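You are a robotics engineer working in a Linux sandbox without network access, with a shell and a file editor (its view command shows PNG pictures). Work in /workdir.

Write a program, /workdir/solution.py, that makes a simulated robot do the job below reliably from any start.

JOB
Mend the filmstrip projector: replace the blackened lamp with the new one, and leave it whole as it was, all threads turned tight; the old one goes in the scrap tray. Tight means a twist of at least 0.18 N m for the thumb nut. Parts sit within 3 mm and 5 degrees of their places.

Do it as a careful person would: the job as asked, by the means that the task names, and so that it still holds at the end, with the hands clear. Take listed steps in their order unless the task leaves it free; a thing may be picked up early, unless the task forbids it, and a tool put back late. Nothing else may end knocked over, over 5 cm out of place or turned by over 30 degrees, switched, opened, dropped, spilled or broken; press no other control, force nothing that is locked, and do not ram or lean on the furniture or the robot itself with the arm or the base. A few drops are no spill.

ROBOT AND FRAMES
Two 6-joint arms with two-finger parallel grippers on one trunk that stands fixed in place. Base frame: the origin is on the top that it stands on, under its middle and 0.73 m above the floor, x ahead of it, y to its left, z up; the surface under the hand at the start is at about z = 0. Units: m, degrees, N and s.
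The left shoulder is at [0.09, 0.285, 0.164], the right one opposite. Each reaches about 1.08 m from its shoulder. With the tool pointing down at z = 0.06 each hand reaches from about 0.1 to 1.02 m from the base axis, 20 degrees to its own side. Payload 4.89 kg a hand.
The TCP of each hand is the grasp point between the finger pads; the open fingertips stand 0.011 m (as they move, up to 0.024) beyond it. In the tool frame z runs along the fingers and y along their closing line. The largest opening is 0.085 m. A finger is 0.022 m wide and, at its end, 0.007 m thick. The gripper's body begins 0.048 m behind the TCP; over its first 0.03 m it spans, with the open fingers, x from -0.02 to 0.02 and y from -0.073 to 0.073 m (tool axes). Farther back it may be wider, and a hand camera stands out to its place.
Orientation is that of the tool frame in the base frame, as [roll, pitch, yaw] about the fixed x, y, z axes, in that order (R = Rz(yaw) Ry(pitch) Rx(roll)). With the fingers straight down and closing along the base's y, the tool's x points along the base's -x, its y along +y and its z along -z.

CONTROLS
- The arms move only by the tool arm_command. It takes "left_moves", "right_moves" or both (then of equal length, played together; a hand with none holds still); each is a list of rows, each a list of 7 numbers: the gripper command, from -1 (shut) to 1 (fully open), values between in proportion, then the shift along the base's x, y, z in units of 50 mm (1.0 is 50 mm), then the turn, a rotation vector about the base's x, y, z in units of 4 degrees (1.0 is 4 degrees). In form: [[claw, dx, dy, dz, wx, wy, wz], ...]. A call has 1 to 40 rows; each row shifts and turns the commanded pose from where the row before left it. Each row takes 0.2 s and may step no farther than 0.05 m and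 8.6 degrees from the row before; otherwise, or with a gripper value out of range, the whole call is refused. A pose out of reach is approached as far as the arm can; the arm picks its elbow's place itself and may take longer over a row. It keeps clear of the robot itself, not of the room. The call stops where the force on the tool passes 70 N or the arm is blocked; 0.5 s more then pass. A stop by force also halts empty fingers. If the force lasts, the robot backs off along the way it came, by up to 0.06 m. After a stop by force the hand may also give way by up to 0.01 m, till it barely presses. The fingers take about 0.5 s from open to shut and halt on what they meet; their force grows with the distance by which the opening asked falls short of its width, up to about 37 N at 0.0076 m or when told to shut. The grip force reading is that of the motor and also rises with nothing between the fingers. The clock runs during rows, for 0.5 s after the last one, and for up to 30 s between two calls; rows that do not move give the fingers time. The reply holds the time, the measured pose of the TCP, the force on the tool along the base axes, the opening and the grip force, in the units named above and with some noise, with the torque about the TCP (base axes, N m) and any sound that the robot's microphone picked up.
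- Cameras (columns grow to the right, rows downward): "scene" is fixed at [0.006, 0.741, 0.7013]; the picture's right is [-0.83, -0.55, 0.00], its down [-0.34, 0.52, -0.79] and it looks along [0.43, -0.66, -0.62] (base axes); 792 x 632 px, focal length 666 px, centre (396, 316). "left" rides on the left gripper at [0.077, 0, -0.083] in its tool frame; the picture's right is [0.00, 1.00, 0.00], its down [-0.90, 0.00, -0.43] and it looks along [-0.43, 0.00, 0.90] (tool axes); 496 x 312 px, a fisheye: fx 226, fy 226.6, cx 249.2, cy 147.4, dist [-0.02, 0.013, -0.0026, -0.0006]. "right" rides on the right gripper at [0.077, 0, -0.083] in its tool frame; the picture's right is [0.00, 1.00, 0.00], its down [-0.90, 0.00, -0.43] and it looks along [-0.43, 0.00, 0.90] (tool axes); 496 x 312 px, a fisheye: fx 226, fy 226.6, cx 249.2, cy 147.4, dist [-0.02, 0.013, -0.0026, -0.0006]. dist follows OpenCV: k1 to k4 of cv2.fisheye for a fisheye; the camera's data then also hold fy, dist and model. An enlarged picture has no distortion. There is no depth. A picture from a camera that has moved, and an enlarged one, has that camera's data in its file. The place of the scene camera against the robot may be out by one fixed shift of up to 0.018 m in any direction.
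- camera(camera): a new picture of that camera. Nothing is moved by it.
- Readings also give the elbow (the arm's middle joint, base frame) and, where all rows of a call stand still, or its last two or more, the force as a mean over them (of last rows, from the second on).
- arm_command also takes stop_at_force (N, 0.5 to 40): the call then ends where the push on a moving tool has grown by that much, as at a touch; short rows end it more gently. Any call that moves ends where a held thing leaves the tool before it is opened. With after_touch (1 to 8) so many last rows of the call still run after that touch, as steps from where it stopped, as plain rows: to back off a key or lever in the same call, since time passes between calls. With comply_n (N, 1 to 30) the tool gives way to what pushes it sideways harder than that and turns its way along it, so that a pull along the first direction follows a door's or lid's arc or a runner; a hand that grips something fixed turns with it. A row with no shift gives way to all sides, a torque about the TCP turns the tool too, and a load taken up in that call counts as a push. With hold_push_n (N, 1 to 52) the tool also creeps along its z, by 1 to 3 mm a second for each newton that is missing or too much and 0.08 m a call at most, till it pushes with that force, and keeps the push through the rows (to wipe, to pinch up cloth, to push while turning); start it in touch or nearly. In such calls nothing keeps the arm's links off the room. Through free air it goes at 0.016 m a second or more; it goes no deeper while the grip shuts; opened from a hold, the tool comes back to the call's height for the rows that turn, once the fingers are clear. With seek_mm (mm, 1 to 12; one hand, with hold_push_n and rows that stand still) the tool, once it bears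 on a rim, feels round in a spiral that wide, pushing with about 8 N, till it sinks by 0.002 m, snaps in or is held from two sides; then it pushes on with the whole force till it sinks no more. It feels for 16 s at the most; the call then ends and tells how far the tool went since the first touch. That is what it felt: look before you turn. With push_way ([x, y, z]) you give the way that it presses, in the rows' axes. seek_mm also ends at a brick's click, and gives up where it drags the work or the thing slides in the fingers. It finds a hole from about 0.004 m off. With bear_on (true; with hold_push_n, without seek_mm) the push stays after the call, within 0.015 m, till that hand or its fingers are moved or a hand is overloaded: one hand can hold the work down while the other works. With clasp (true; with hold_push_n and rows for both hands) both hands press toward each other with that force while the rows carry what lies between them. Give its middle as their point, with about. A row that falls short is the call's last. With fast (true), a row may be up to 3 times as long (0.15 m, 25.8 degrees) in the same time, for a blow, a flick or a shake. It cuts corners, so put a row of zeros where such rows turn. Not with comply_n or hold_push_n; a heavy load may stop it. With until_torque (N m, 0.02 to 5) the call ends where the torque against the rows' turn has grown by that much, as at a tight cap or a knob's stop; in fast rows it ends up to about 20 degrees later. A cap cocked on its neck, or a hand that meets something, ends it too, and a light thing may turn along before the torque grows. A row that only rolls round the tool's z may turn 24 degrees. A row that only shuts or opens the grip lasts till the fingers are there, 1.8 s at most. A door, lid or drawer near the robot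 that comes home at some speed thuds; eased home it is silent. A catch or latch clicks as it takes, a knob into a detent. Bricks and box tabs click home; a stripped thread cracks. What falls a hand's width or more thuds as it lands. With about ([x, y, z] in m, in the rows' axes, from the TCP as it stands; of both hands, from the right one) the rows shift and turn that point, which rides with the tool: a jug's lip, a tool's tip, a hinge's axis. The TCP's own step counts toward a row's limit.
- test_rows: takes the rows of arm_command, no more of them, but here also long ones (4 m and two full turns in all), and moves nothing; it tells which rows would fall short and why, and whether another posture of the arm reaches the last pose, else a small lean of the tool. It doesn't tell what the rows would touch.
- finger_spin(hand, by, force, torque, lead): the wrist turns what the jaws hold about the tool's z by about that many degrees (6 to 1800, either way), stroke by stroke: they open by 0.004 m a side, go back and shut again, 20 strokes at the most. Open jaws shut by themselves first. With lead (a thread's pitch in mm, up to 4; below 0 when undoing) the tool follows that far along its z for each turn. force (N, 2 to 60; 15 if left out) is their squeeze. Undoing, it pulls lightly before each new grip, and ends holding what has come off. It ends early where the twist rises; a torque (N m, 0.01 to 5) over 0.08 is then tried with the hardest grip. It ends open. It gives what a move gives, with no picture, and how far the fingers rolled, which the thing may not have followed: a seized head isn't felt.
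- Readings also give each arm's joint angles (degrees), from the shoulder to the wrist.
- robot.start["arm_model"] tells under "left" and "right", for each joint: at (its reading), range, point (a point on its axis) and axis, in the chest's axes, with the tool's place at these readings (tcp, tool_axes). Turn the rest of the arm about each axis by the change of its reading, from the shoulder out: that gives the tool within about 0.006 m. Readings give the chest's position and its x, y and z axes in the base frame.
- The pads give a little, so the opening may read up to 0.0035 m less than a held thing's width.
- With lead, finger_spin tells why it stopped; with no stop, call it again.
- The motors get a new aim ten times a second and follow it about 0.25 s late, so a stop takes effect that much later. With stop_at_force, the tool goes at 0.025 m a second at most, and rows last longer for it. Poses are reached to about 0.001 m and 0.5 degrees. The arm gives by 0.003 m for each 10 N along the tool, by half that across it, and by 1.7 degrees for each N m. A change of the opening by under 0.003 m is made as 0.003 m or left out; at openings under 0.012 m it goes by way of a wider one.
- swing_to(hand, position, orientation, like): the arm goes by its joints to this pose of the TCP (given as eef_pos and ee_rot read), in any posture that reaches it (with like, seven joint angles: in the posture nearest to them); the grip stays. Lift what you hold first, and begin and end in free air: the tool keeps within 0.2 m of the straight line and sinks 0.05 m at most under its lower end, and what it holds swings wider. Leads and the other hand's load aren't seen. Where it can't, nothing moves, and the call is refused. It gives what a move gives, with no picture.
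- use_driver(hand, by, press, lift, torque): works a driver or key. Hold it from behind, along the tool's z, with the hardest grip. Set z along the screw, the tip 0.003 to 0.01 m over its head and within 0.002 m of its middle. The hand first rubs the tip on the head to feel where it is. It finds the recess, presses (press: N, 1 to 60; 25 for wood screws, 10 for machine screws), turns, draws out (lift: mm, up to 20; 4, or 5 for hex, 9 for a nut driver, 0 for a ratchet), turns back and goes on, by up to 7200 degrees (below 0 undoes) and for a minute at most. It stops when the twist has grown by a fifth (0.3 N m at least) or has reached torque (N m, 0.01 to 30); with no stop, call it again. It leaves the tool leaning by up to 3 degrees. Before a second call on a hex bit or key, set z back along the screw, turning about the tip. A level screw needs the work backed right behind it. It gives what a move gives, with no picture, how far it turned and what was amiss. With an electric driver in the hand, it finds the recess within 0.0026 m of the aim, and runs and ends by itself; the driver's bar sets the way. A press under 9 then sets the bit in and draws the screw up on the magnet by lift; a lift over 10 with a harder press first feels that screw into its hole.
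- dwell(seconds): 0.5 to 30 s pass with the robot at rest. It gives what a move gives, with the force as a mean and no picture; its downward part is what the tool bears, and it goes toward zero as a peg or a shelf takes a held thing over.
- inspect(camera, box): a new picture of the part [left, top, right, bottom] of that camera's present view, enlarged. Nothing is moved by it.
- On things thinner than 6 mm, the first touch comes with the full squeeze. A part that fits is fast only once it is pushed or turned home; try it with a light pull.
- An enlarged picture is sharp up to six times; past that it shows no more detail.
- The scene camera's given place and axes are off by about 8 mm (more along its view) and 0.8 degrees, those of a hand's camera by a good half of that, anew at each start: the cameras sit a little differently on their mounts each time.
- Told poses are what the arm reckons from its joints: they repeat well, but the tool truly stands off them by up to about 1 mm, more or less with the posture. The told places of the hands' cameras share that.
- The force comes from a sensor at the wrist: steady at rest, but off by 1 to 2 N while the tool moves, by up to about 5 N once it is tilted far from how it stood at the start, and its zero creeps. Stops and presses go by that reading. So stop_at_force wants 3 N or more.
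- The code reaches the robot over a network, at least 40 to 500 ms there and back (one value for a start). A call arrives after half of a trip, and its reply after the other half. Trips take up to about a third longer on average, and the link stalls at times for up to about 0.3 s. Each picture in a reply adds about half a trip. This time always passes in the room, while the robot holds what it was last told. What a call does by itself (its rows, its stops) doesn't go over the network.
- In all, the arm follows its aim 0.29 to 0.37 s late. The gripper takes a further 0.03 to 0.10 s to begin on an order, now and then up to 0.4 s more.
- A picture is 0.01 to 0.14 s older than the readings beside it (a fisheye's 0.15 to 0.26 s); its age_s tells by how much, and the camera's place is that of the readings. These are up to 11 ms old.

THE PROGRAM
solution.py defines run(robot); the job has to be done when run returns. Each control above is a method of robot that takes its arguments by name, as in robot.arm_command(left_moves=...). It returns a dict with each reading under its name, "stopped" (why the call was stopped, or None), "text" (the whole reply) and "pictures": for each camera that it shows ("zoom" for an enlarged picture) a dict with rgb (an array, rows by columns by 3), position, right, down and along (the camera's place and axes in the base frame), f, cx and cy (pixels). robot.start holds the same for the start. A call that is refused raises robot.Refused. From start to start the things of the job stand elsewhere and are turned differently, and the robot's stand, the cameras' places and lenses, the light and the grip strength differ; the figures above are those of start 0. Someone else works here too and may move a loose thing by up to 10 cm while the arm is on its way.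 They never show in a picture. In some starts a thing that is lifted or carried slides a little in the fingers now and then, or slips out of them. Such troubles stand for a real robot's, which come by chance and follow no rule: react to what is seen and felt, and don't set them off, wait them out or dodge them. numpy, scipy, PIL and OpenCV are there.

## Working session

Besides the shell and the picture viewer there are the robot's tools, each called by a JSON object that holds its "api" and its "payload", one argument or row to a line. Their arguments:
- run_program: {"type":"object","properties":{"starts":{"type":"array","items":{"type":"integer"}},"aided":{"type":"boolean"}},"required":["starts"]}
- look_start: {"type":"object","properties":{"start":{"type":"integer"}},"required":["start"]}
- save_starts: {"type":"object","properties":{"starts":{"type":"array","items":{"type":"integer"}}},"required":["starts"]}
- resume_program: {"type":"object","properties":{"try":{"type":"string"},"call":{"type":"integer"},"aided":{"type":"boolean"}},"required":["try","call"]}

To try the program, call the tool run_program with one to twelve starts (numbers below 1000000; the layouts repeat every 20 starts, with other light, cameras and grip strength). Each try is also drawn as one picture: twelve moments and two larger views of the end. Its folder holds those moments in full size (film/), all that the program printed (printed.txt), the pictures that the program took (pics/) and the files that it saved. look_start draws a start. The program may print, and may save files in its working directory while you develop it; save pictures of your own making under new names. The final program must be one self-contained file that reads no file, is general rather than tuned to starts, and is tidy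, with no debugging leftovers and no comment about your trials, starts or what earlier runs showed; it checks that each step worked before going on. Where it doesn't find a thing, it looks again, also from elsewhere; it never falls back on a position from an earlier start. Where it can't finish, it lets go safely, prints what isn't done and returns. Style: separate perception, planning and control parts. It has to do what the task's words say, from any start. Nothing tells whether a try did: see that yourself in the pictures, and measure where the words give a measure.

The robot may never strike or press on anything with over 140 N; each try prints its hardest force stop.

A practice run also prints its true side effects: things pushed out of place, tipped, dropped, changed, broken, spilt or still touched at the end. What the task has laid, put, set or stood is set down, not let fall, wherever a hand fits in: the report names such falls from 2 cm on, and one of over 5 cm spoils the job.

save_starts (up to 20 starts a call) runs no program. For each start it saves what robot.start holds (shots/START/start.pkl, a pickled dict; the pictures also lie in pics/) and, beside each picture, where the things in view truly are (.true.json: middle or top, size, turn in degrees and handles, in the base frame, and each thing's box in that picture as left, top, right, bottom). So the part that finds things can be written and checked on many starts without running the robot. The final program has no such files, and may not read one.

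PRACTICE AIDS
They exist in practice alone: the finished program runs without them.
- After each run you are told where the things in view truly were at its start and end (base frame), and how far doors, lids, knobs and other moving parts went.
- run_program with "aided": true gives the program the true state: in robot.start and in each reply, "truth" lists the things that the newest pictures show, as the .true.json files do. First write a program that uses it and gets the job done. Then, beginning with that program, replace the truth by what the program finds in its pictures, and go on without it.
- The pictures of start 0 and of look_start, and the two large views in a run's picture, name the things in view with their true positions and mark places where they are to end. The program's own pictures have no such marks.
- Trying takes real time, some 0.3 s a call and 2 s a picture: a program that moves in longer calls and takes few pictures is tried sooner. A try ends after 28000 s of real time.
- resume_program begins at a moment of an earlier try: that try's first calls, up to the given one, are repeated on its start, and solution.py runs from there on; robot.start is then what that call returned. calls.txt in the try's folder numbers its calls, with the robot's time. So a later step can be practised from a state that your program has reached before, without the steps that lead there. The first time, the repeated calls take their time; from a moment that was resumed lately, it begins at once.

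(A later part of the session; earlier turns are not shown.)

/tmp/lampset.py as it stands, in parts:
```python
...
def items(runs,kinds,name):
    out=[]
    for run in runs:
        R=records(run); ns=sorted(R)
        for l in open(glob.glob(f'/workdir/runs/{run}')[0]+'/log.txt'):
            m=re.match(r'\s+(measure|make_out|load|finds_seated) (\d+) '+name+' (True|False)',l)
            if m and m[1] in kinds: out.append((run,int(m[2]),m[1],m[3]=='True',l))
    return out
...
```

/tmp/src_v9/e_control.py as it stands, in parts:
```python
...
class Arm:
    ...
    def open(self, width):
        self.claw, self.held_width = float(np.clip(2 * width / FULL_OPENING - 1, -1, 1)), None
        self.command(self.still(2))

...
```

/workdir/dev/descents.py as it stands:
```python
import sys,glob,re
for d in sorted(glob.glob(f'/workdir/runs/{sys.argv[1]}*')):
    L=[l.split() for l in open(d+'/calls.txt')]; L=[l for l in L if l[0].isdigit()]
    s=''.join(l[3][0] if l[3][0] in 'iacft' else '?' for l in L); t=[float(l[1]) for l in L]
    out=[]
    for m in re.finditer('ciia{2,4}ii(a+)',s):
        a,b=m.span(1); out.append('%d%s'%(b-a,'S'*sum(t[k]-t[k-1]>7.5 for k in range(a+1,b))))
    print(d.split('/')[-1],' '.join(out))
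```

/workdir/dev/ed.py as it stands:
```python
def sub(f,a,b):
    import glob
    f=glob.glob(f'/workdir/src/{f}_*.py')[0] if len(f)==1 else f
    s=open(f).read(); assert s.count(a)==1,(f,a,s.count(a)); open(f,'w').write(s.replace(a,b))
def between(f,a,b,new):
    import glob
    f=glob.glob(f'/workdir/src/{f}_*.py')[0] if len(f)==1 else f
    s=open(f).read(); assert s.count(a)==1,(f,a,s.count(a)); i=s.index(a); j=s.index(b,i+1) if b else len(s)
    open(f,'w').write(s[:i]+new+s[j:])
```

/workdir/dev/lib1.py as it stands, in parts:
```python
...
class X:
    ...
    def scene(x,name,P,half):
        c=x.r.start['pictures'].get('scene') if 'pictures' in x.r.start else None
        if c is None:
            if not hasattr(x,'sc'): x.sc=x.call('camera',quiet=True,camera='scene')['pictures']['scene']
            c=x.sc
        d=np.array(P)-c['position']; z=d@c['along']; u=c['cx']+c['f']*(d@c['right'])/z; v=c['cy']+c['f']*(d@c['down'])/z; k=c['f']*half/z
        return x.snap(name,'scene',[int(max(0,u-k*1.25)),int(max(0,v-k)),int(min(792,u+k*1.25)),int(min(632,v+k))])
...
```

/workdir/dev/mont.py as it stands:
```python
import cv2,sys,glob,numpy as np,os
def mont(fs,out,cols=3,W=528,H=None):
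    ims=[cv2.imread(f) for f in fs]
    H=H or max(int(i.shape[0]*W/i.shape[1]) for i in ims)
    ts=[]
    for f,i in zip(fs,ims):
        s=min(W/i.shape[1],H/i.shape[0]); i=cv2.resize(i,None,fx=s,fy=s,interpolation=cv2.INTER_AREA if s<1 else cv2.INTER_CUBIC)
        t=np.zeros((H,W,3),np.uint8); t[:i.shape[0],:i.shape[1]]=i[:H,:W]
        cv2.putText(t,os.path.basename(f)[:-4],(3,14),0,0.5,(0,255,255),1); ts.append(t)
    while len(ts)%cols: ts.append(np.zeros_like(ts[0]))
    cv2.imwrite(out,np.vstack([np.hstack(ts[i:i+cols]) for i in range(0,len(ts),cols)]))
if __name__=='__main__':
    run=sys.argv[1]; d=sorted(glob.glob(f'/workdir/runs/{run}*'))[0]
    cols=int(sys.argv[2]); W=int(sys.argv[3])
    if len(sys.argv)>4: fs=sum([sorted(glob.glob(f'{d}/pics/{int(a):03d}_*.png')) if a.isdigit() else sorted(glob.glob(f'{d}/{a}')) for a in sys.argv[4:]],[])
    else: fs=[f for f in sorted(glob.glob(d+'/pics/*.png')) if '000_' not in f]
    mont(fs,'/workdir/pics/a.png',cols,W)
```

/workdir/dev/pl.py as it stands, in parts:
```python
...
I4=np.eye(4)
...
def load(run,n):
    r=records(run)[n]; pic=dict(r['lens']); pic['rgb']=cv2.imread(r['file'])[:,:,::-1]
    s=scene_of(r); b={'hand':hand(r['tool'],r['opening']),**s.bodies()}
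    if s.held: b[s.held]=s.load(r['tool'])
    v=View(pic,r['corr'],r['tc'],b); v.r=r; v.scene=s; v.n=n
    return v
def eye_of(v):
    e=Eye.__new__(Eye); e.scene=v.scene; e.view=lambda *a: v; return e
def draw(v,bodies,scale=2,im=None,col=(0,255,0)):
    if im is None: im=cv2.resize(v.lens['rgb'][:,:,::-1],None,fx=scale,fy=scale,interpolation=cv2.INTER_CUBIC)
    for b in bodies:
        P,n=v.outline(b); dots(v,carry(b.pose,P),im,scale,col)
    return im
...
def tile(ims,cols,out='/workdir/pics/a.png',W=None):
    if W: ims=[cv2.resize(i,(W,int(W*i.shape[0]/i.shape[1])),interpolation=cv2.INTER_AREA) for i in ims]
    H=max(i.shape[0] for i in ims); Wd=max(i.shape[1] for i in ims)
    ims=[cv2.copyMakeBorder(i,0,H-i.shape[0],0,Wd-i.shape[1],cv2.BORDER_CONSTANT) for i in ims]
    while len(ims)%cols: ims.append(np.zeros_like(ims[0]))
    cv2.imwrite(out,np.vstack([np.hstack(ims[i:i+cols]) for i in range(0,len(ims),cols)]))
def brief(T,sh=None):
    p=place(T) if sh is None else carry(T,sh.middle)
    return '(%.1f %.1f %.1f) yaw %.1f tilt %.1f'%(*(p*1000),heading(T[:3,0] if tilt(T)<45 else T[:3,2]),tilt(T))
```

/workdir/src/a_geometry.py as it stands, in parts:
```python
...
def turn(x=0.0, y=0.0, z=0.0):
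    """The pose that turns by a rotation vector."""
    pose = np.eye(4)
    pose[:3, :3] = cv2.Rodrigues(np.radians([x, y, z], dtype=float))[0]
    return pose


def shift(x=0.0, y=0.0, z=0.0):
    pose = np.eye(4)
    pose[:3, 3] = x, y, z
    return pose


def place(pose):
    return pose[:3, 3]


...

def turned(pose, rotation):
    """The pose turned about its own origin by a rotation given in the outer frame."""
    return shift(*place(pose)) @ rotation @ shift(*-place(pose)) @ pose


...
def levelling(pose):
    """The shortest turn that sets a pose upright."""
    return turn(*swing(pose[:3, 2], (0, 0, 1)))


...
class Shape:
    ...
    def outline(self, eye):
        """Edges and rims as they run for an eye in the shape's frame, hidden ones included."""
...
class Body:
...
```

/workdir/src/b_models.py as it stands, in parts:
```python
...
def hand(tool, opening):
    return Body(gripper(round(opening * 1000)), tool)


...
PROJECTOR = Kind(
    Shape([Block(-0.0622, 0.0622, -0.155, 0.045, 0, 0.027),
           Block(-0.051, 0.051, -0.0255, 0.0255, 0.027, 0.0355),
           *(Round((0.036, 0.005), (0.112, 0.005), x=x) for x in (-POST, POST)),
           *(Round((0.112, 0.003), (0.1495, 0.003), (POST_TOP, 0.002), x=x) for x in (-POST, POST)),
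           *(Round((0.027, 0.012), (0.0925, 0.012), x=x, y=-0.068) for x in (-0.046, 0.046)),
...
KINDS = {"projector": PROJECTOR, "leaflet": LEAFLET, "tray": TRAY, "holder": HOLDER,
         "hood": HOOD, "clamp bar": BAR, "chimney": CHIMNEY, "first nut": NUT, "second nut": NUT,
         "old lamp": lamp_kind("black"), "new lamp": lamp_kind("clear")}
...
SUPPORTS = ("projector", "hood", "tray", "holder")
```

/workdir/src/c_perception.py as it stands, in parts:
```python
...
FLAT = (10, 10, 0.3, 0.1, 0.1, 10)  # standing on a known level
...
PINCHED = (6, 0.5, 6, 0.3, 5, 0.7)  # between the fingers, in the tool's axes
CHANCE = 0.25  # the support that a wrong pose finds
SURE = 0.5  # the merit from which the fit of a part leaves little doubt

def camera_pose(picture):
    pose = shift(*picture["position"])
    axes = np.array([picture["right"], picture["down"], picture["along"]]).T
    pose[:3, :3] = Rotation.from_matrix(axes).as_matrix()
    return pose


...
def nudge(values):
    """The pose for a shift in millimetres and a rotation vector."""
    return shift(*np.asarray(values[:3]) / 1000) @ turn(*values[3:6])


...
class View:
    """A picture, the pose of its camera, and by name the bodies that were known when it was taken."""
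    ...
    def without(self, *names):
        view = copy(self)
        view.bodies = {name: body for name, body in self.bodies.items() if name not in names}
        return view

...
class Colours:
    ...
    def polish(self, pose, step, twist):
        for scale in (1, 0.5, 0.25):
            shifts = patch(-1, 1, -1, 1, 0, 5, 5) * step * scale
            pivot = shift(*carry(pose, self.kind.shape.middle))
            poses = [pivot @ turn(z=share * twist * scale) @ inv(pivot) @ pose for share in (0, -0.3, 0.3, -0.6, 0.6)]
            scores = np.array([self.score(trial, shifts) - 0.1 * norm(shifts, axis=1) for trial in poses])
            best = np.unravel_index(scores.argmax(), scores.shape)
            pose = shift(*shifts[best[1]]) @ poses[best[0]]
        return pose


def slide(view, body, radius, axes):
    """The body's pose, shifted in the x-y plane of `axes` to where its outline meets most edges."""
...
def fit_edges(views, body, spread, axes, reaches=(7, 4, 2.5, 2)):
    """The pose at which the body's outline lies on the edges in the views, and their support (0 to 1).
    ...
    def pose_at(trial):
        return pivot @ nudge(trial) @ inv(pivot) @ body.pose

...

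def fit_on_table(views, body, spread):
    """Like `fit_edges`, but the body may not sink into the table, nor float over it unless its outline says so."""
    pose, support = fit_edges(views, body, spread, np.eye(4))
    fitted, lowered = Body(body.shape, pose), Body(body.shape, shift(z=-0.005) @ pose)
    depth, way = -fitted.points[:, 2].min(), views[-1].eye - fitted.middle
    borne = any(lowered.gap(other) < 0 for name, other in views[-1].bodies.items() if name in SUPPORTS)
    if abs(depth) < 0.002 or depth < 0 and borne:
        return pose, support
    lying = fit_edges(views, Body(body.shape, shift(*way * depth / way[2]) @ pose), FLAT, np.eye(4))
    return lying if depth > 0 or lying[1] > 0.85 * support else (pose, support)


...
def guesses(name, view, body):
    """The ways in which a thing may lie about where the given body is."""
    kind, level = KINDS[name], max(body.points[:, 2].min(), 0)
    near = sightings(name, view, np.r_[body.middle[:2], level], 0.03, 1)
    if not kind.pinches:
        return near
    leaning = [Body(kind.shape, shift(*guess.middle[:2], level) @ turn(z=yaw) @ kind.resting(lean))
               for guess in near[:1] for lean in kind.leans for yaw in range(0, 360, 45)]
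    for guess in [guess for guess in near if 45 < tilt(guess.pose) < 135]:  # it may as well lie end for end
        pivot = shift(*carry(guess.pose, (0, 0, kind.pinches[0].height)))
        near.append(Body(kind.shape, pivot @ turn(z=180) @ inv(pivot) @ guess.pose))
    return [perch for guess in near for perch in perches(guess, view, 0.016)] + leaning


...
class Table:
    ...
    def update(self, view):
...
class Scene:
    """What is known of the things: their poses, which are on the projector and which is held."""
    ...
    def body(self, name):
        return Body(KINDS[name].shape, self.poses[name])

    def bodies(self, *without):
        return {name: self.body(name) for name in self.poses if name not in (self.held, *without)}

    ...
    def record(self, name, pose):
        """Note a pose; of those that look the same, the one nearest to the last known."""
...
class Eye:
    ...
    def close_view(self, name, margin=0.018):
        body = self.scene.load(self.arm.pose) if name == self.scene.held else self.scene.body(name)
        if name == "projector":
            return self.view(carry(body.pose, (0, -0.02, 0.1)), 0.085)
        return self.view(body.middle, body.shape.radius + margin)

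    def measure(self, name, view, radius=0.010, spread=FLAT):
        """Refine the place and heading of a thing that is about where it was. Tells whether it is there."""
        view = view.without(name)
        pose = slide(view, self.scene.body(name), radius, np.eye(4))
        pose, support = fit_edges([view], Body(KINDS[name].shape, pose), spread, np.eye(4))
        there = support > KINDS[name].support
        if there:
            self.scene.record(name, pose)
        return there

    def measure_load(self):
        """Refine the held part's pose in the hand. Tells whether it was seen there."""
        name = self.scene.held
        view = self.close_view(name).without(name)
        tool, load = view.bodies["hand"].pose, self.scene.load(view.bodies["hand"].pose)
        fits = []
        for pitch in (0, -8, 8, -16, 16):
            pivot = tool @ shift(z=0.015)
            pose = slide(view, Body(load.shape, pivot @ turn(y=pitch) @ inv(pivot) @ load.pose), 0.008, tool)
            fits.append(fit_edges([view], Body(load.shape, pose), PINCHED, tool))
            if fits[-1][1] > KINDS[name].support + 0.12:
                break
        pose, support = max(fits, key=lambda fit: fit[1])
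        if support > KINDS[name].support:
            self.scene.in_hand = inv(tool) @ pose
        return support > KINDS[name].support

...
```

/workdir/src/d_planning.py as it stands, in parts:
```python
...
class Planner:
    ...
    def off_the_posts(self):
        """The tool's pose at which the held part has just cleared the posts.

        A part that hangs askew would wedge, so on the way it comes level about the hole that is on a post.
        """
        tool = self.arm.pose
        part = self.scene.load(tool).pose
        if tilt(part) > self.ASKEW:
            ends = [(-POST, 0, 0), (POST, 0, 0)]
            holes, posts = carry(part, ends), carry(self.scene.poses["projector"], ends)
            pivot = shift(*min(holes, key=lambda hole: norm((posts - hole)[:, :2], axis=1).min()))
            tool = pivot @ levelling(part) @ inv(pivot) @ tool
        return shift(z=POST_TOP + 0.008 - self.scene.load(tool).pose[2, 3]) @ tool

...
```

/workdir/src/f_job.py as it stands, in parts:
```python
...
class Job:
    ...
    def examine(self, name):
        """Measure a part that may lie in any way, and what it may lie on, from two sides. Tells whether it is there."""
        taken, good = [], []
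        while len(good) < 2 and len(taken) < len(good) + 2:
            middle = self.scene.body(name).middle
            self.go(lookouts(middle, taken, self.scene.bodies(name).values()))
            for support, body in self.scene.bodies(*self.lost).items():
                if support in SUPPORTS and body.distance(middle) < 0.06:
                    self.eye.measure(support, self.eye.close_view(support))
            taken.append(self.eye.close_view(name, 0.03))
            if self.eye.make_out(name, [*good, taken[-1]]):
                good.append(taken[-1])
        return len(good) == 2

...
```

{"api": "run_program", "payload": {
  "starts": [3000,3004,3009],
  "aided": true
}}

```text
start 3000: the program ran to its end; ended at 1453 s after 544 calls; force stops 0; side effects: none; picture: runs/044_start3000/film.png
truly, at the start (base frame, m): filmstrip projector middle [0.33, 0.065, 0.075], turned -90.0 degrees; lamp hood middle [0.33, 0.12, 0.082], turned -90.0 degrees; new lamp middle [0.183, -0.203, 0.013], turned 166.0 degrees; thumb nut middle [0.288, 0.12, 0.141], turned -90.0 degrees; thumb nut middle [0.372, 0.12, 0.141], turned -90.0 degrees; scrap tray top [0.42, -0.152, 0.004], turned -117.0 degrees; projector leaflet middle [0.556, 0.167, 0.133], turned -94.0 degrees; scrap tray middle [0.42, -0.152, 0.011], turned -117.0 degrees
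truly, at the end (base frame, m): filmstrip projector middle [0.329, 0.066, 0.075], turned -90.0 degrees; lamp hood middle [0.328, 0.121, 0.082], turned -90.0 degrees; thumb nut middle [0.286, 0.12, 0.141], turned -66.0 degrees; thumb nut middle [0.37, 0.121, 0.141], turned 53.0 degrees; blackened lamp middle [0.42, -0.153, 0.035], turned -90.0 degrees; scrap tray top [0.42, -0.152, 0.004], turned -117.0 degrees; projector leaflet middle [0.556, 0.167, 0.133], turned -94.0 degrees; scrap tray middle [0.42, -0.152, 0.011], turned -117.0 degrees; lamp holder middle [0.268, -0.16, 0.011], turned -83.0 degrees
Trying to take the hood off: the part slipped out of the fingers.
Trying to take the chimney off: the part slipped out of the fingers.
The lamp is replaced and the projector is whole again.

start 3004: the program ran to its end; ended at 1419 s after 518 calls; force stops 0; side effects: none; picture: runs/044_start3004/film.png
truly, at the start (base frame, m): filmstrip projector middle [0.33, 0.065, 0.075], turned -90.0 degrees; lamp hood middle [0.33, 0.12, 0.082], turned -90.0 degrees; new lamp middle [0.236, -0.184, 0.015], turned -132.0 degrees; thumb nut middle [0.288, 0.12, 0.141], turned -90.0 degrees; thumb nut middle [0.372, 0.12, 0.141], turned -90.0 degrees; scrap tray top [0.418, -0.198, 0.004], turned -89.0 degrees; projector leaflet middle [0.598, 0.039, 0.133], turned -91.0 degrees; scrap tray middle [0.418, -0.198, 0.011], turned -89.0 degrees
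truly, at the end (base frame, m): filmstrip projector middle [0.329, 0.066, 0.075], turned -90.0 degrees; lamp hood middle [0.328, 0.121, 0.082], turned -90.0 degrees; thumb nut middle [0.286, 0.12, 0.141], turned -81.0 degrees; thumb nut middle [0.37, 0.121, 0.141], turned -115.0 degrees; blackened lamp middle [0.418, -0.197, 0.035], turned -90.0 degrees; scrap tray top [0.418, -0.198, 0.004], turned -89.0 degrees; projector leaflet middle [0.598, 0.039, 0.133], turned -91.0 degrees; scrap tray middle [0.418, -0.198, 0.011], turned -89.0 degrees; lamp holder middle [0.302, -0.198, 0.011], turned -69.0 degrees
The lamp is replaced and the projector is whole again.

start 3009: the program ran to its end; ended at 1352 s after 466 calls; force stops 0; side effects: none; picture: runs/044_start3009/film.png
truly, at the start (base frame, m): filmstrip projector middle [0.33, 0.065, 0.075], turned -90.0 degrees; lamp hood middle [0.33, 0.12, 0.082], turned -90.0 degrees; new lamp middle [0.321, -0.161, 0.023], turned -37.0 degrees; thumb nut middle [0.288, 0.12, 0.141], turned -90.0 degrees; thumb nut middle [0.372, 0.12, 0.141], turned -90.0 degrees; scrap tray top [0.453, -0.178, 0.004], turned -69.0 degrees; projector leaflet middle [0.556, 0.127, 0.133], turned -93.0 degrees; scrap tray middle [0.453, -0.178, 0.011], turned -69.0 degrees; lamp holder middle [0.292, -0.186, 0.011], turned -77.0 degrees
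truly, at the end (base frame, m): filmstrip projector middle [0.329, 0.066, 0.075], turned -89.0 degrees; lamp hood middle [0.328, 0.121, 0.082], turned -89.0 degrees; thumb nut middle [0.286, 0.12, 0.141], turned -67.0 degrees; thumb nut middle [0.37, 0.121, 0.141], turned -109.0 degrees; blackened lamp middle [0.453, -0.177, 0.035], turned -90.0 degrees; scrap tray top [0.453, -0.178, 0.004], turned -69.0 degrees; projector leaflet middle [0.556, 0.127, 0.133], turned -93.0 degrees; scrap tray middle [0.453, -0.178, 0.011], turned -69.0 degrees; lamp holder middle [0.292, -0.186, 0.011], turned -77.0 degrees
The lamp is replaced and the projector is whole again.
```

```bash
cd /workdir; python dev/descents.py 044; for s in 3000 3004 3009; do echo "== $s"; awk '/^== 14/,/^== 15/' runs/044_start$s/log.txt | grep -a "measure\|load" | sed 's/true yaw//' | cut -c1-170; grep -a mount runs/044_start$s/log.txt | cut -c1-150; done; python dev/mont.py 043_start3004 4 470 216 250 255 260 261 265 271 272
```

```text
044_start3000 9 6 6 6 4 4
044_start3004 15S 6 6 6 4 4
044_start3009 8 6 6 7 4 4
== 3000
   measure 435 hood True sup 0.89 (377.2 407.8 0.2) yaw 0.6 tilt 0.3 moved [0.1 0.3 0.1] ERR [0.1 0.  0.2]  -90.0 tilt 0 0.1s
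   load 440 hood True sup 0.82 moved [ 0.3 -0.1 -0.3] [-0.1 -0.1 -0.2] ERR [ 0.2 -0.7  0.7]  -90.0 tilt 0 0.2s
   measure 444 projector True sup 0.58 (329.7 118.5 -0.2) yaw 0.6 tilt 0.3 moved [ 0.8 -0.6 -0. ] ERR [ 0.3 -1.2  0.1]  -90.0 tilt 0 0.6s
   load 445 hood True sup 0.80 moved [ 0. -0. -0.] [-0.  0.  0.] ERR [ 0.2 -0.4 -0.1]  -90.0 tilt 0 0.2s
   measure 448 projector True sup 0.67 (328.9 118.8 -0.2) yaw 0.7 tilt 0.3 moved [-0.8  0.4 -0. ] ERR [-0.5 -0.8  0. ]  -90.0 tilt 0 1.0s
   load 449 hood True sup 0.80 moved [-0.  0.  0.] [-0.  0.  0.] ERR [ 0.3 -0.8 -0.1]  -90.0 tilt 0 0.1s
   measure 456 hood True sup 0.87 (329.1 119.5 30.0) yaw 0.7 tilt 0.3 moved [0.2 0.5 0.2] ERR [ 0.1 -0.2 -0. ]  -90.0 tilt 0 0.1s
   mount [-4.6  3.   0.8] [-0.12  0.3   0.  ] (330.0 119.4 30.0) yaw 0.5 tilt 0.0 rms 0.27 [0.85, 0.85, 0.85, 0.3]
== 3004
   measure 409 hood True sup 0.92 (383.7 408.7 0.4) yaw 0.2 tilt 0.2 moved [-0.1 -0.1  0.1] ERR [-0.2 -0.5  0.4]  -90.0 tilt 0 0.1s
   load 414 hood True sup 0.83 moved [ 0.2 -0.3  0.2] [-0.2  0.1  0.1] ERR [-0.3 -0.6  0.4]  -90.0 tilt 0 0.2s
   measure 418 projector True sup 0.64 (328.4 120.4 0.1) yaw 0.2 tilt 0.2 moved [-0.4  0.2  0. ] ERR [-1.2  0.3 -0. ]  -90.0 tilt 0 0.6s
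   load 419 hood True sup 0.82 moved [ 0.  0. -0.] [-0.1  0.  -0. ] ERR [0.1 0.1 1. ]  -90.0 tilt 0 0.1s
   measure 422 projector True sup 0.66 (328.2 120.6 0.1) yaw 0.3 tilt 0.2 moved [-0.2  0.2 -0.1] ERR [-1.2  0.4 -0.1]  -90.0 tilt 0 1.0s
   load 423 hood True sup 0.84 moved [-0.1  0.   0.1] [-0.   0.1  0. ] ERR [ 0.4 -0.4  0.3]  -90.0 tilt 0 0.1s
   measure 430 hood True sup 0.89 (328.4 120.8 30.3) yaw 0.2 tilt 0.2 moved [0.1 0.3 0.2] ERR [-0.4 -0.3  0.3]  -90.0 tilt 0 0.2s
   mount [ 0.7 -0.  -1.5] [ 0.3   0.35 -0.07] (329.8 120.0 29.9) yaw -0.1 tilt 0.0 rms 0.31 [0.87, 0.87, 0.87, 0.31]
== 3009
   measure 356 hood True sup 0.90 (383.6 408.2 0.2) yaw 0.0 tilt 0.1 moved [-0.2 -0.   0.1] ERR [-0.3 -0.7  0.2]  -90.0 tilt 0 0.1s
   load 361 hood True sup 0.79 moved [-0.5 -0.7 -0.3] [-0.  -0.6  0. ] ERR [ 0.6 -0.4  0.8]  -90.0 tilt 0 0.1s
   measure 365 projector True sup 0.61 (328.7 120.8 -0.0) yaw 0.2 tilt 0.2 moved [-0.1  1.  -0.1] ERR [-1.1  0.6 -0.2]  -90.0 tilt 0 0.4s
   load 366 hood True sup 0.80 moved [0.2 0.1 0.1] [-0.1  0.3  0. ] ERR [-0.1 -0.2 -0.2]  -90.0 tilt 0 0.2s
   measure 369 projector True sup 0.65 (328.6 120.9 -0.0) yaw 0.3 tilt 0.2 moved [-0.1  0.1 -0. ] ERR [-1.1  0.7 -0.2]  -90.0 tilt 0 0.8s
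   load 370 hood True sup 0.80 moved [-0.1  0.1  0.1] [-0.1 -0.  -0. ] ERR [ 0.3 -0.4 -0. ]  -89.0 tilt 0 0.2s
   measure 378 hood True sup 0.87 (328.6 120.6 30.1) yaw 0.1 tilt 0.2 moved [-0.  -0.3  0.1] ERR [-0.4 -0.6  0.1]  -90.0 tilt 0 0.2s
   mount [ 0.3  3.5 -4.4] [-0.25 -0.04 -0.02] (329.8 119.9 30.0) yaw -0.1 tilt 0.0 rms 0.24 [0.85, 0.64, 0.29, 0.3]
```

View /workdir/pics/a.png

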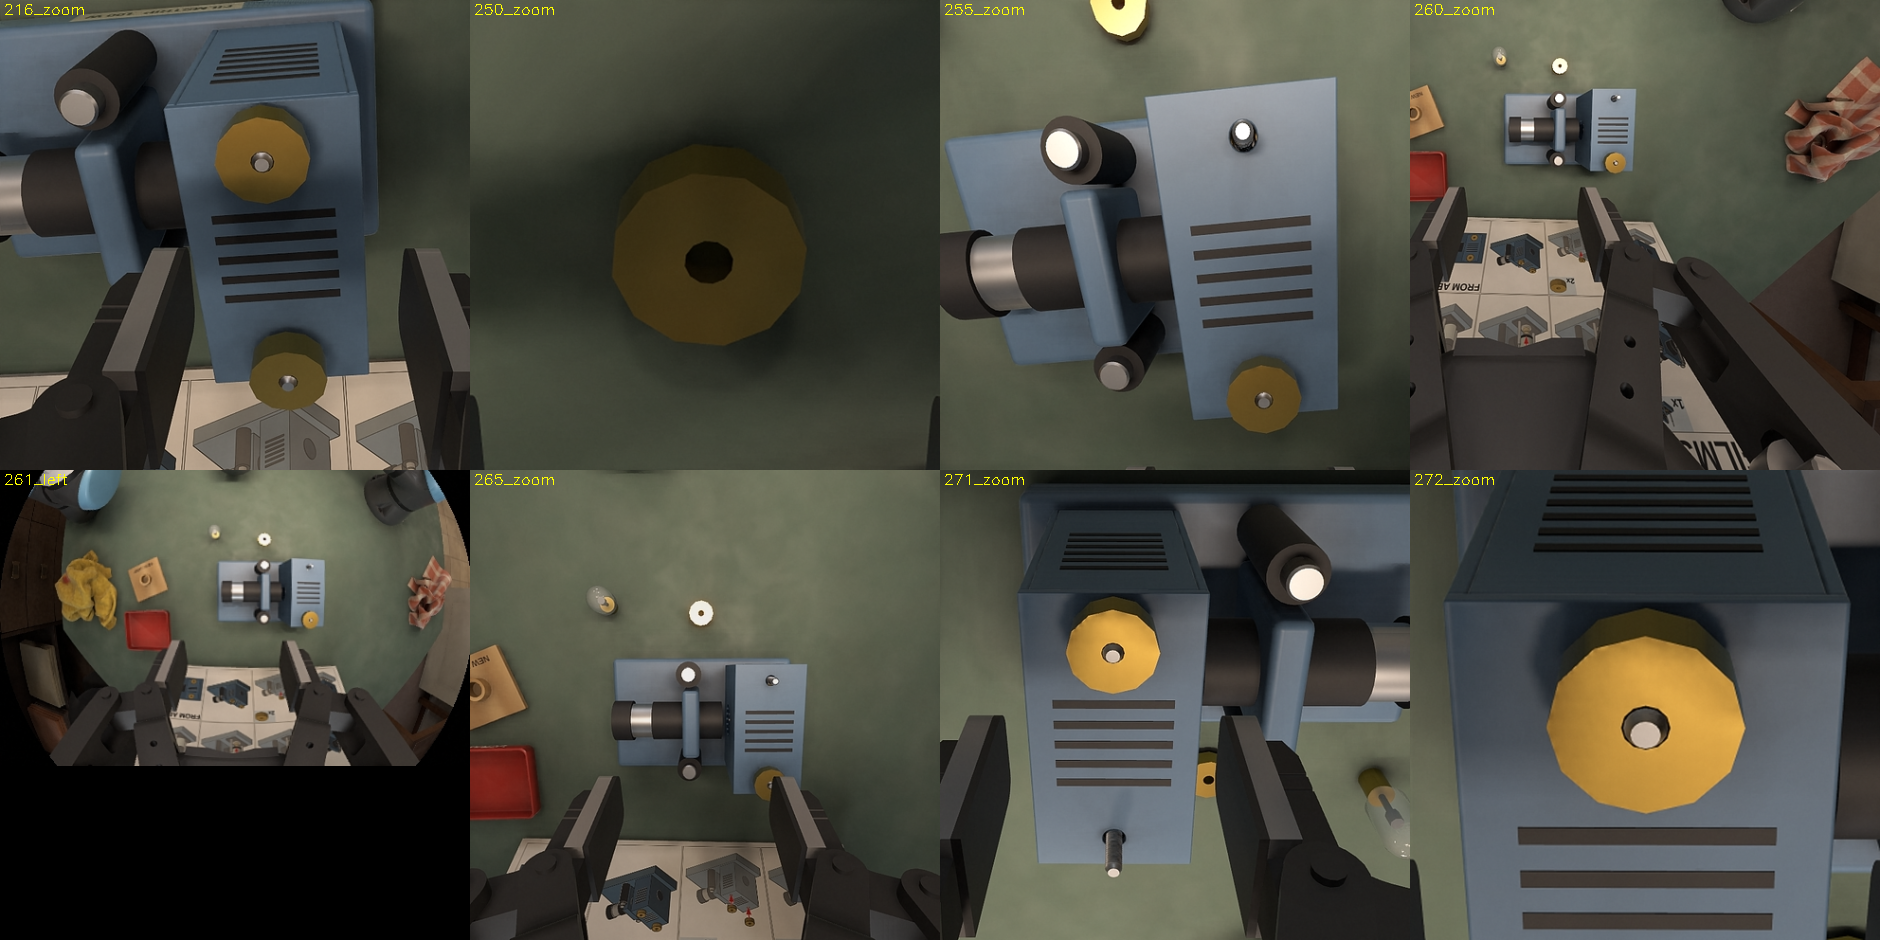

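```bash
cd /workdir; cat > dev/raw.py <<'E'
exec(open('/workdir/dev/pl.py').read())
import json
def raw(run,n,like):
    """a final-build picture, with the calibration and things of a dbg record"""
    f=glob.glob(f'/workdir/runs/{run}/pics/{n:03d}_*.png')[0]; pic=json.load(open(f[:-4]+'.json')); pic['rgb']=cv2.imread(f)[:,:,::-1]
    st=like; s=Scene(); vars(s).update(pickle.loads(pickle.dumps(st['scene'])))
    tool=camera_pose(pic)@inv(st['eye']['mount'])
    v=View(pic,st['eye']['correction'],st['eye']['table_colour'],{'hand':hand(tool,0.045),**s.bodies()}); v.scene=s; v.tool=tool; v.n=n
    return v
E
cat > /tmp/r1.py <<'E'
exec(open('/workdir/dev/raw.py').read())
st=pickle.load(open('/workdir/runs/044_start3004/state05.pkl','rb'))
ims=[]
for n in (109,114,129,138,180,184,216,255):
    v=raw('043_start3004',n,st); w=v.without('projector'); b=v.scene.body('projector')
    P=slide(w,b,0.01,I4); P,s=fit_edges([w],Body(b.shape,P),FLAT,I4)
    print(n,brief(v.tool),'->',brief(P),'sup %.2f'%s,'n',len(w.outline(Body(b.shape,P))[0]), 'at truth %.2f'%fit_edges([w],b,FLAT,I4)[1])
    ims.append(cv2.resize(draw(w,[Body(b.shape,P)],1.5),(470,470),interpolation=cv2.INTER_AREA))
tile(ims,4)
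E
python /tmp/r1.py
```

```text
109 (231.5 -80.5 122.8) yaw -1.8 tilt 179.7 -> (330.7 121.3 -0.2) yaw 0.1 tilt 0.0 sup 0.53 n 142 at truth 0.53
114 (231.2 -80.3 122.3) yaw -62.7 tilt 179.7 -> (331.0 123.4 -0.3) yaw -0.3 tilt 0.0 sup 0.54 n 188 at truth 0.54
129 (370.4 0.4 359.9) yaw -179.4 tilt 160.1 -> (328.9 120.4 -0.3) yaw -0.2 tilt 0.0 sup 0.60 n 115 at truth 0.63
138 (191.1 -46.5 123.4) yaw 89.5 tilt 180.0 -> (334.9 123.6 -0.3) yaw 0.1 tilt 0.0 sup 0.70 n 21 at truth 0.48
180 (232.6 -75.0 122.7) yaw 164.6 tilt 179.6 -> (330.1 121.1 -0.3) yaw 0.3 tilt 0.0 sup 0.48 n 135 at truth 0.51
184 (233.5 -74.8 122.7) yaw 77.6 tilt 179.8 -> (331.0 123.5 -0.3) yaw -0.2 tilt 0.0 sup 0.63 n 179 at truth 0.63
216 (296.1 129.8 215.7) yaw 4.0 tilt 179.7 -> (329.3 120.4 -0.1) yaw 0.1 tilt 0.1 sup 0.62 n 404 at truth 0.27
255 (377.5 112.5 216.2) yaw -91.5 tilt 179.7 -> (328.8 120.4 -0.1) yaw 0.1 tilt 0.1 sup 0.72 n 402 at truth 0.72
```

View /workdir/pics/a.png

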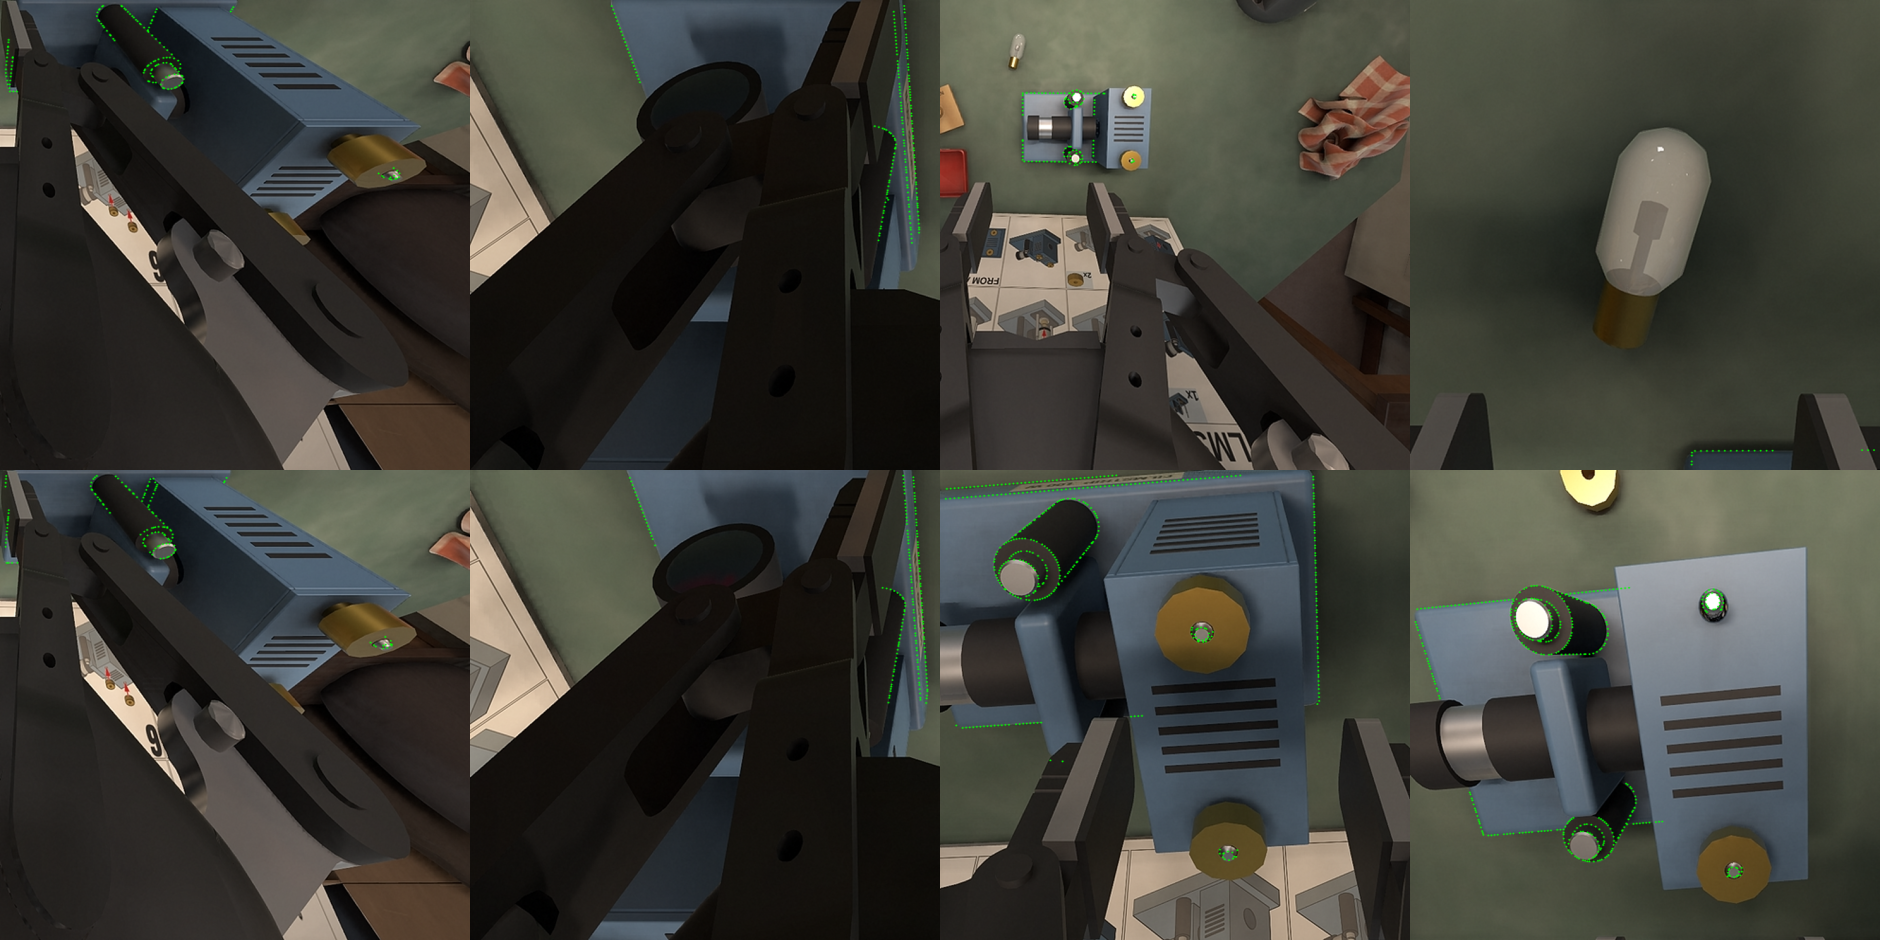

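```bash
cd /workdir; awk '/^== 11/,/^== 12/' runs/044_start3004/log.txt | sed 's/true yaw//;s/, /,/g' | cut -c1-200 | tail -26
```

```text
323 arm 787.1 l [0.2079,-0.0475,0.0853] [179.7,0.2,179.6] F [0.5,1.0,-0.9] w 0.024 
   load 324 new lamp True sup 0.67 moved [-0.2 -0.3  0.1] [-0.1  0.3  0. ] ERR [ 0.6 -0.5 -0.3]  -75.0 tilt 1 0.1s
326 arm 795.1 l [0.3292,0.1549,0.2273] [180.0,0.1,-179.5] F [0.4,0.9,-0.9] w 0.024 
   measure 328 projector True sup 0.73 (328.7 120.4 0.2) yaw 0.2 tilt 0.2 moved [-0.2  0.3  0. ] ERR [-1.   0.2  0.1]  -90.0 tilt 0 0.7s
   load 329 new lamp True sup 0.57 moved [-0.  0.  0.] [-0.1  0.1  0. ] ERR [ 0.6 -0.2 -0.3]  -74.0 tilt 0 0.1s
330 arm 798.0 l [0.3288,0.121,0.2263] [-179.7,0.5,-180.0] F [0.4,1.0,-1.1] w 0.024 
331 arm 799.3 l [0.3283,0.1202,0.2194] [-180.0,0.1,180.0] F [0.3,0.9,-0.7] w 0.024 
   measure 332 projector True sup 0.70 (328.7 120.5 0.3) yaw 0.1 tilt 0.2 moved [0.  0.1 0. ] ERR [-1.   0.3  0.1]  -90.0 tilt 0 0.5s
   load 333 new lamp True sup 0.60 moved [-1.3 -0.1  2.3] [-0.1  0.5  0. ] ERR [ 1.7  0.2 -2.5]  -74.0 tilt 0 0.1s
334 arm 806.3 l [0.3286,0.1198,0.1149] [-179.7,0.9,-179.5] F [0.7,1.0,-0.6] w 0.024 {'stop_at_force': 5.0}
335 arm 807.6 l [0.3272,0.1211,0.1141] [-179.7,0.9,-180.0] F [0.5,0.7,-0.5] w 0.024 
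336 arm 808.9 l [0.3276,0.1212,0.1084] [-179.6,0.9,-180.0] F [1.2,-0.2,-0.2] w 0.024 {'stop_at_force': 5.0} stopped in row 4 (left hand): the force on the tool changed by as much as was asked; the com
337 arm 810.0 l [0.3278,0.1212,0.1082] [-179.6,1.0,-180.0] F [1.6,-0.2,0.2] w 0.024 {'stop_at_force': 5.0} stopped in row 2 (left hand): the force on the tool changed by as much as was asked; the comm
338 arm 828.5 l [0.3309,0.1178,0.0987] [177.4,-0.4,-179.8] F [-9.6,10.9,9.4] w 0.024 {'hold_push_n': 8,'push_way': [0,0,-1],'seek_mm': 3} the left tool went since the first touch: [0.0026,-0.0031,-0.0
339 arm 829.8 l [0.3303,0.1181,0.0993] [178.0,0.1,-179.8] F [-3.1,5.0,-0.4] w 0.024 
340 arm 831.1 l [0.3302,0.1181,0.0991] [178.0,0.2,-179.8] F [-3.0,5.1,1.3] w 0.024 
341 arm 832.4 l [0.3303,0.1186,0.0994] [178.4,0.3,-179.8] F [-2.3,1.6,-1.0] w 0.024 
342 arm 833.7 l [0.3299,0.1197,0.0992] [179.8,0.6,179.9] F [-2.3,4.3,-1.1] w 0.024 
343 arm 834.8 l [0.3301,0.1195,0.0989] [179.5,0.4,179.9] F [-1.3,3.0,1.1] w 0.024 {'stop_at_force': 5.0} stopped in row 1 (left hand): the force on the tool changed by as much as was asked; the comman
344 arm 837.5 l [0.3294,0.1197,0.0977] [179.6,0.7,179.9] F [-8.4,8.6,21.5] w 0.024 {'hold_push_n': 22,'push_way': [0,0,-1]} heard: snap
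345 arm 838.8 l [0.3289,0.12,0.0977] [179.9,0.9,179.9] F [-2.5,3.5,3.7] w 0.024 
346 arm 840.1 l [0.3289,0.1201,0.0977] [179.9,0.9,179.9] F [0.7,0.9,-3.4] w 0.024 
347 arm 841.4 l [0.329,0.12,0.0981] [-179.7,1.2,179.9] F [0.3,0.8,-0.3] w 0.0388 
348 arm 843.7 l [0.328,0.12,0.1539] [-179.7,1.2,179.9] F [0.2,1.0,-0.5] w 0.0388 
   measure 349 new lamp True sup 0.69 (329.1 120.2 42.2) yaw 4.1 tilt 0.2 moved [ 0.3 -0.2 -0. ] ERR [0.2 0.1 0.2]  -75.0 tilt 0 0.1s
== 12 fit the chimney after call 349 cpu 68
```

```bash
cd /workdir; python - <<'E'
exec(open('dev/ed.py').read())
sub('c','''def fit_on_table(''','''def refit(view, kind, starts, radius, spread, axes):
    """Slide and fit a thing from one start after another, up to the first good fit. Returns all the fits."""
    fits = []
    for start in starts:
        pose = slide(view, Body(kind.shape, start), radius, axes)
        fits.append(fit_edges([view], Body(kind.shape, pose), spread, axes))
        if fits[-1][1] > kind.support + MARGIN:
            break
    return fits


def fit_on_table(''')
sub('c','''SURE = 0.5  #''','''MARGIN = 0.12  # by how much the support of a good fit lies over the least that counts
SURE = 0.5  #''')
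between('c','''        view = view.without(name)
        pose = slide(view, self.scene.body(name), radius, np.eye(4))''','''        if support > KINDS[name].support:
            self.scene.in_hand''','''        kind, body = KINDS[name], self.scene.body(name)
        starts = [about(shift(*body.middle), turn(z=yaw)) @ body.pose for yaw in (0, -4, 4)]
        fits = refit(view.without(name), kind, starts, radius, spread, np.eye(4))
        pose, support = fits[-1] if fits[-1][1] > kind.support + MARGIN else fits[0]
        if support > kind.support:
            self.scene.record(name, pose)
        return support > kind.support

    def measure_load(self):
        """Refine the held part's pose in the hand. Tells whether it was seen there."""
        name = self.scene.held
        view = self.close_view(name).without(name)
        tool = view.bodies["hand"].pose
        starts = [about(tool @ shift(z=0.015), turn(y=pitch)) @ self.scene.load(tool).pose
                  for pitch in (0, -8, 8, -16, 16)]
        pose, support = max(refit(view, KINDS[name], starts, 0.008, PINCHED, tool), key=lambda fit: fit[1])
''')
sub('a','''def turned(pose, rotation):
    """The pose turned about its own origin by a rotation given in the outer frame."""
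    return shift(*place(pose)) @ rotation @ shift(*-place(pose)) @ pose
''','''def about(pivot, motion):
    """A motion given in the frame `pivot`, in the outer frame."""
    return pivot @ motion @ inv(pivot)


def turned(pose, rotation):
    """The pose turned about its own origin by a rotation given in the outer frame."""
    return about(shift(*place(pose)), rotation) @ pose
''')
sub('c',"poses = [pivot @ turn(z=share * twist * scale) @ inv(pivot) @ pose for","poses = [about(pivot, turn(z=share * twist * scale)) @ pose for")
sub('c',"return pivot @ nudge(trial) @ inv(pivot) @ body.pose","return about(pivot, nudge(trial)) @ body.pose")
sub('c',"pivot @ turn(z=180) @ inv(pivot) @ guess.pose","about(pivot, turn(z=180)) @ guess.pose")
sub('d',"tool = pivot @ levelling(part) @ inv(pivot) @ tool","tool = about(pivot, levelling(part)) @ tool")
sub('f','''            for support, body in self.scene.bodies(*self.lost).items():
                if support in SUPPORTS''','''            for support, body in self.scene.bodies("projector", *self.lost).items():  # the hand would hide that
                if support in SUPPORTS''')
E
grep -n "inv(pivot)\|MARGIN" src/*.py | cut -c1-140; cat > /tmp/r2.py <<'E'
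exec(open('/workdir/dev/raw.py').read())
st=pickle.load(open('/workdir/runs/044_start3004/state05.pkl','rb'))
for n in (216,255,271):
  for yaw in (2,4,-4,6,8):
    v=raw('043_start3004',n,st); b=v.scene.body('projector'); v.scene.record('projector',about(shift(.3,0,0),turn(z=yaw))@b.pose); v.bodies.update(v.scene.bodies())
    b=v.scene.body('projector'); w=v.without('projector')
    fits=refit(w,PROJECTOR,[about(shift(*b.middle),turn(z=y))@b.pose for y in (0,-4,4)],.01,FLAT,I4)
    ok=eye_of(v).measure('projector',v); print(n,yaw,ok,[round(f[1],2) for f in fits],brief(v.scene.poses['projector']))
E
python /tmp/r2.py
```

```text
src/a_geometry.py:51:    return pivot @ motion @ inv(pivot)
src/c_perception.py:19:MARGIN = 0.12  # by how much the support of a good fit lies over the least that counts
src/c_perception.py:258:        if fits[-1][1] > kind.support + MARGIN:
src/c_perception.py:477:        pose, support = fits[-1] if fits[-1][1] > kind.support + MARGIN else fits[0]
src/d_planning.py:183:    MARGIN = 0.018
src/d_planning.py:199:        return height > 0.3 or height > self.MARGIN and self.clearance(tool, opening, (), loaded) > self.MARGIN
216 2 True [0.62] (329.2 120.4 -0.1) yaw 0.1 tilt 0.1
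216 4 True [0.62] (329.2 120.4 -0.1) yaw 0.1 tilt 0.1
216 -4 True [0.44, 0.42, 0.51] (329.3 120.4 -0.1) yaw 0.1 tilt 0.1
216 6 True [0.42, 0.61] (329.2 120.4 -0.1) yaw 0.1 tilt 0.1
216 8 True [0.41, 0.58] (329.5 120.3 -0.0) yaw -0.1 tilt 0.1
255 2 True [0.72] (328.8 120.4 -0.1) yaw 0.1 tilt 0.1
255 4 True [0.36, 0.72] (328.8 120.4 -0.1) yaw 0.1 tilt 0.1
255 -4 True [0.32, 0.27, 0.64] (328.8 120.4 -0.1) yaw 0.1 tilt 0.1
255 6 True [0.36, 0.71] (328.8 120.4 -0.1) yaw 0.1 tilt 0.1
255 8 True [0.35, 0.35, 0.28] (324.0 123.2 -0.2) yaw 4.1 tilt 0.0
271 2 True [0.57] (328.8 119.3 -0.3) yaw 0.3 tilt 0.1
271 4 True [0.32, 0.49] (328.8 119.3 -0.3) yaw 0.3 tilt 0.1
271 -4 True [0.38, 0.36, 0.61] (328.8 119.3 -0.3) yaw 0.3 tilt 0.1
271 6 True [0.3, 0.47] (328.8 119.3 -0.3) yaw 0.3 tilt 0.1
271 8 False [0.16, 0.21, 0.12] (313.5 127.0 -0.3) yaw 7.8 tilt 0.0
```

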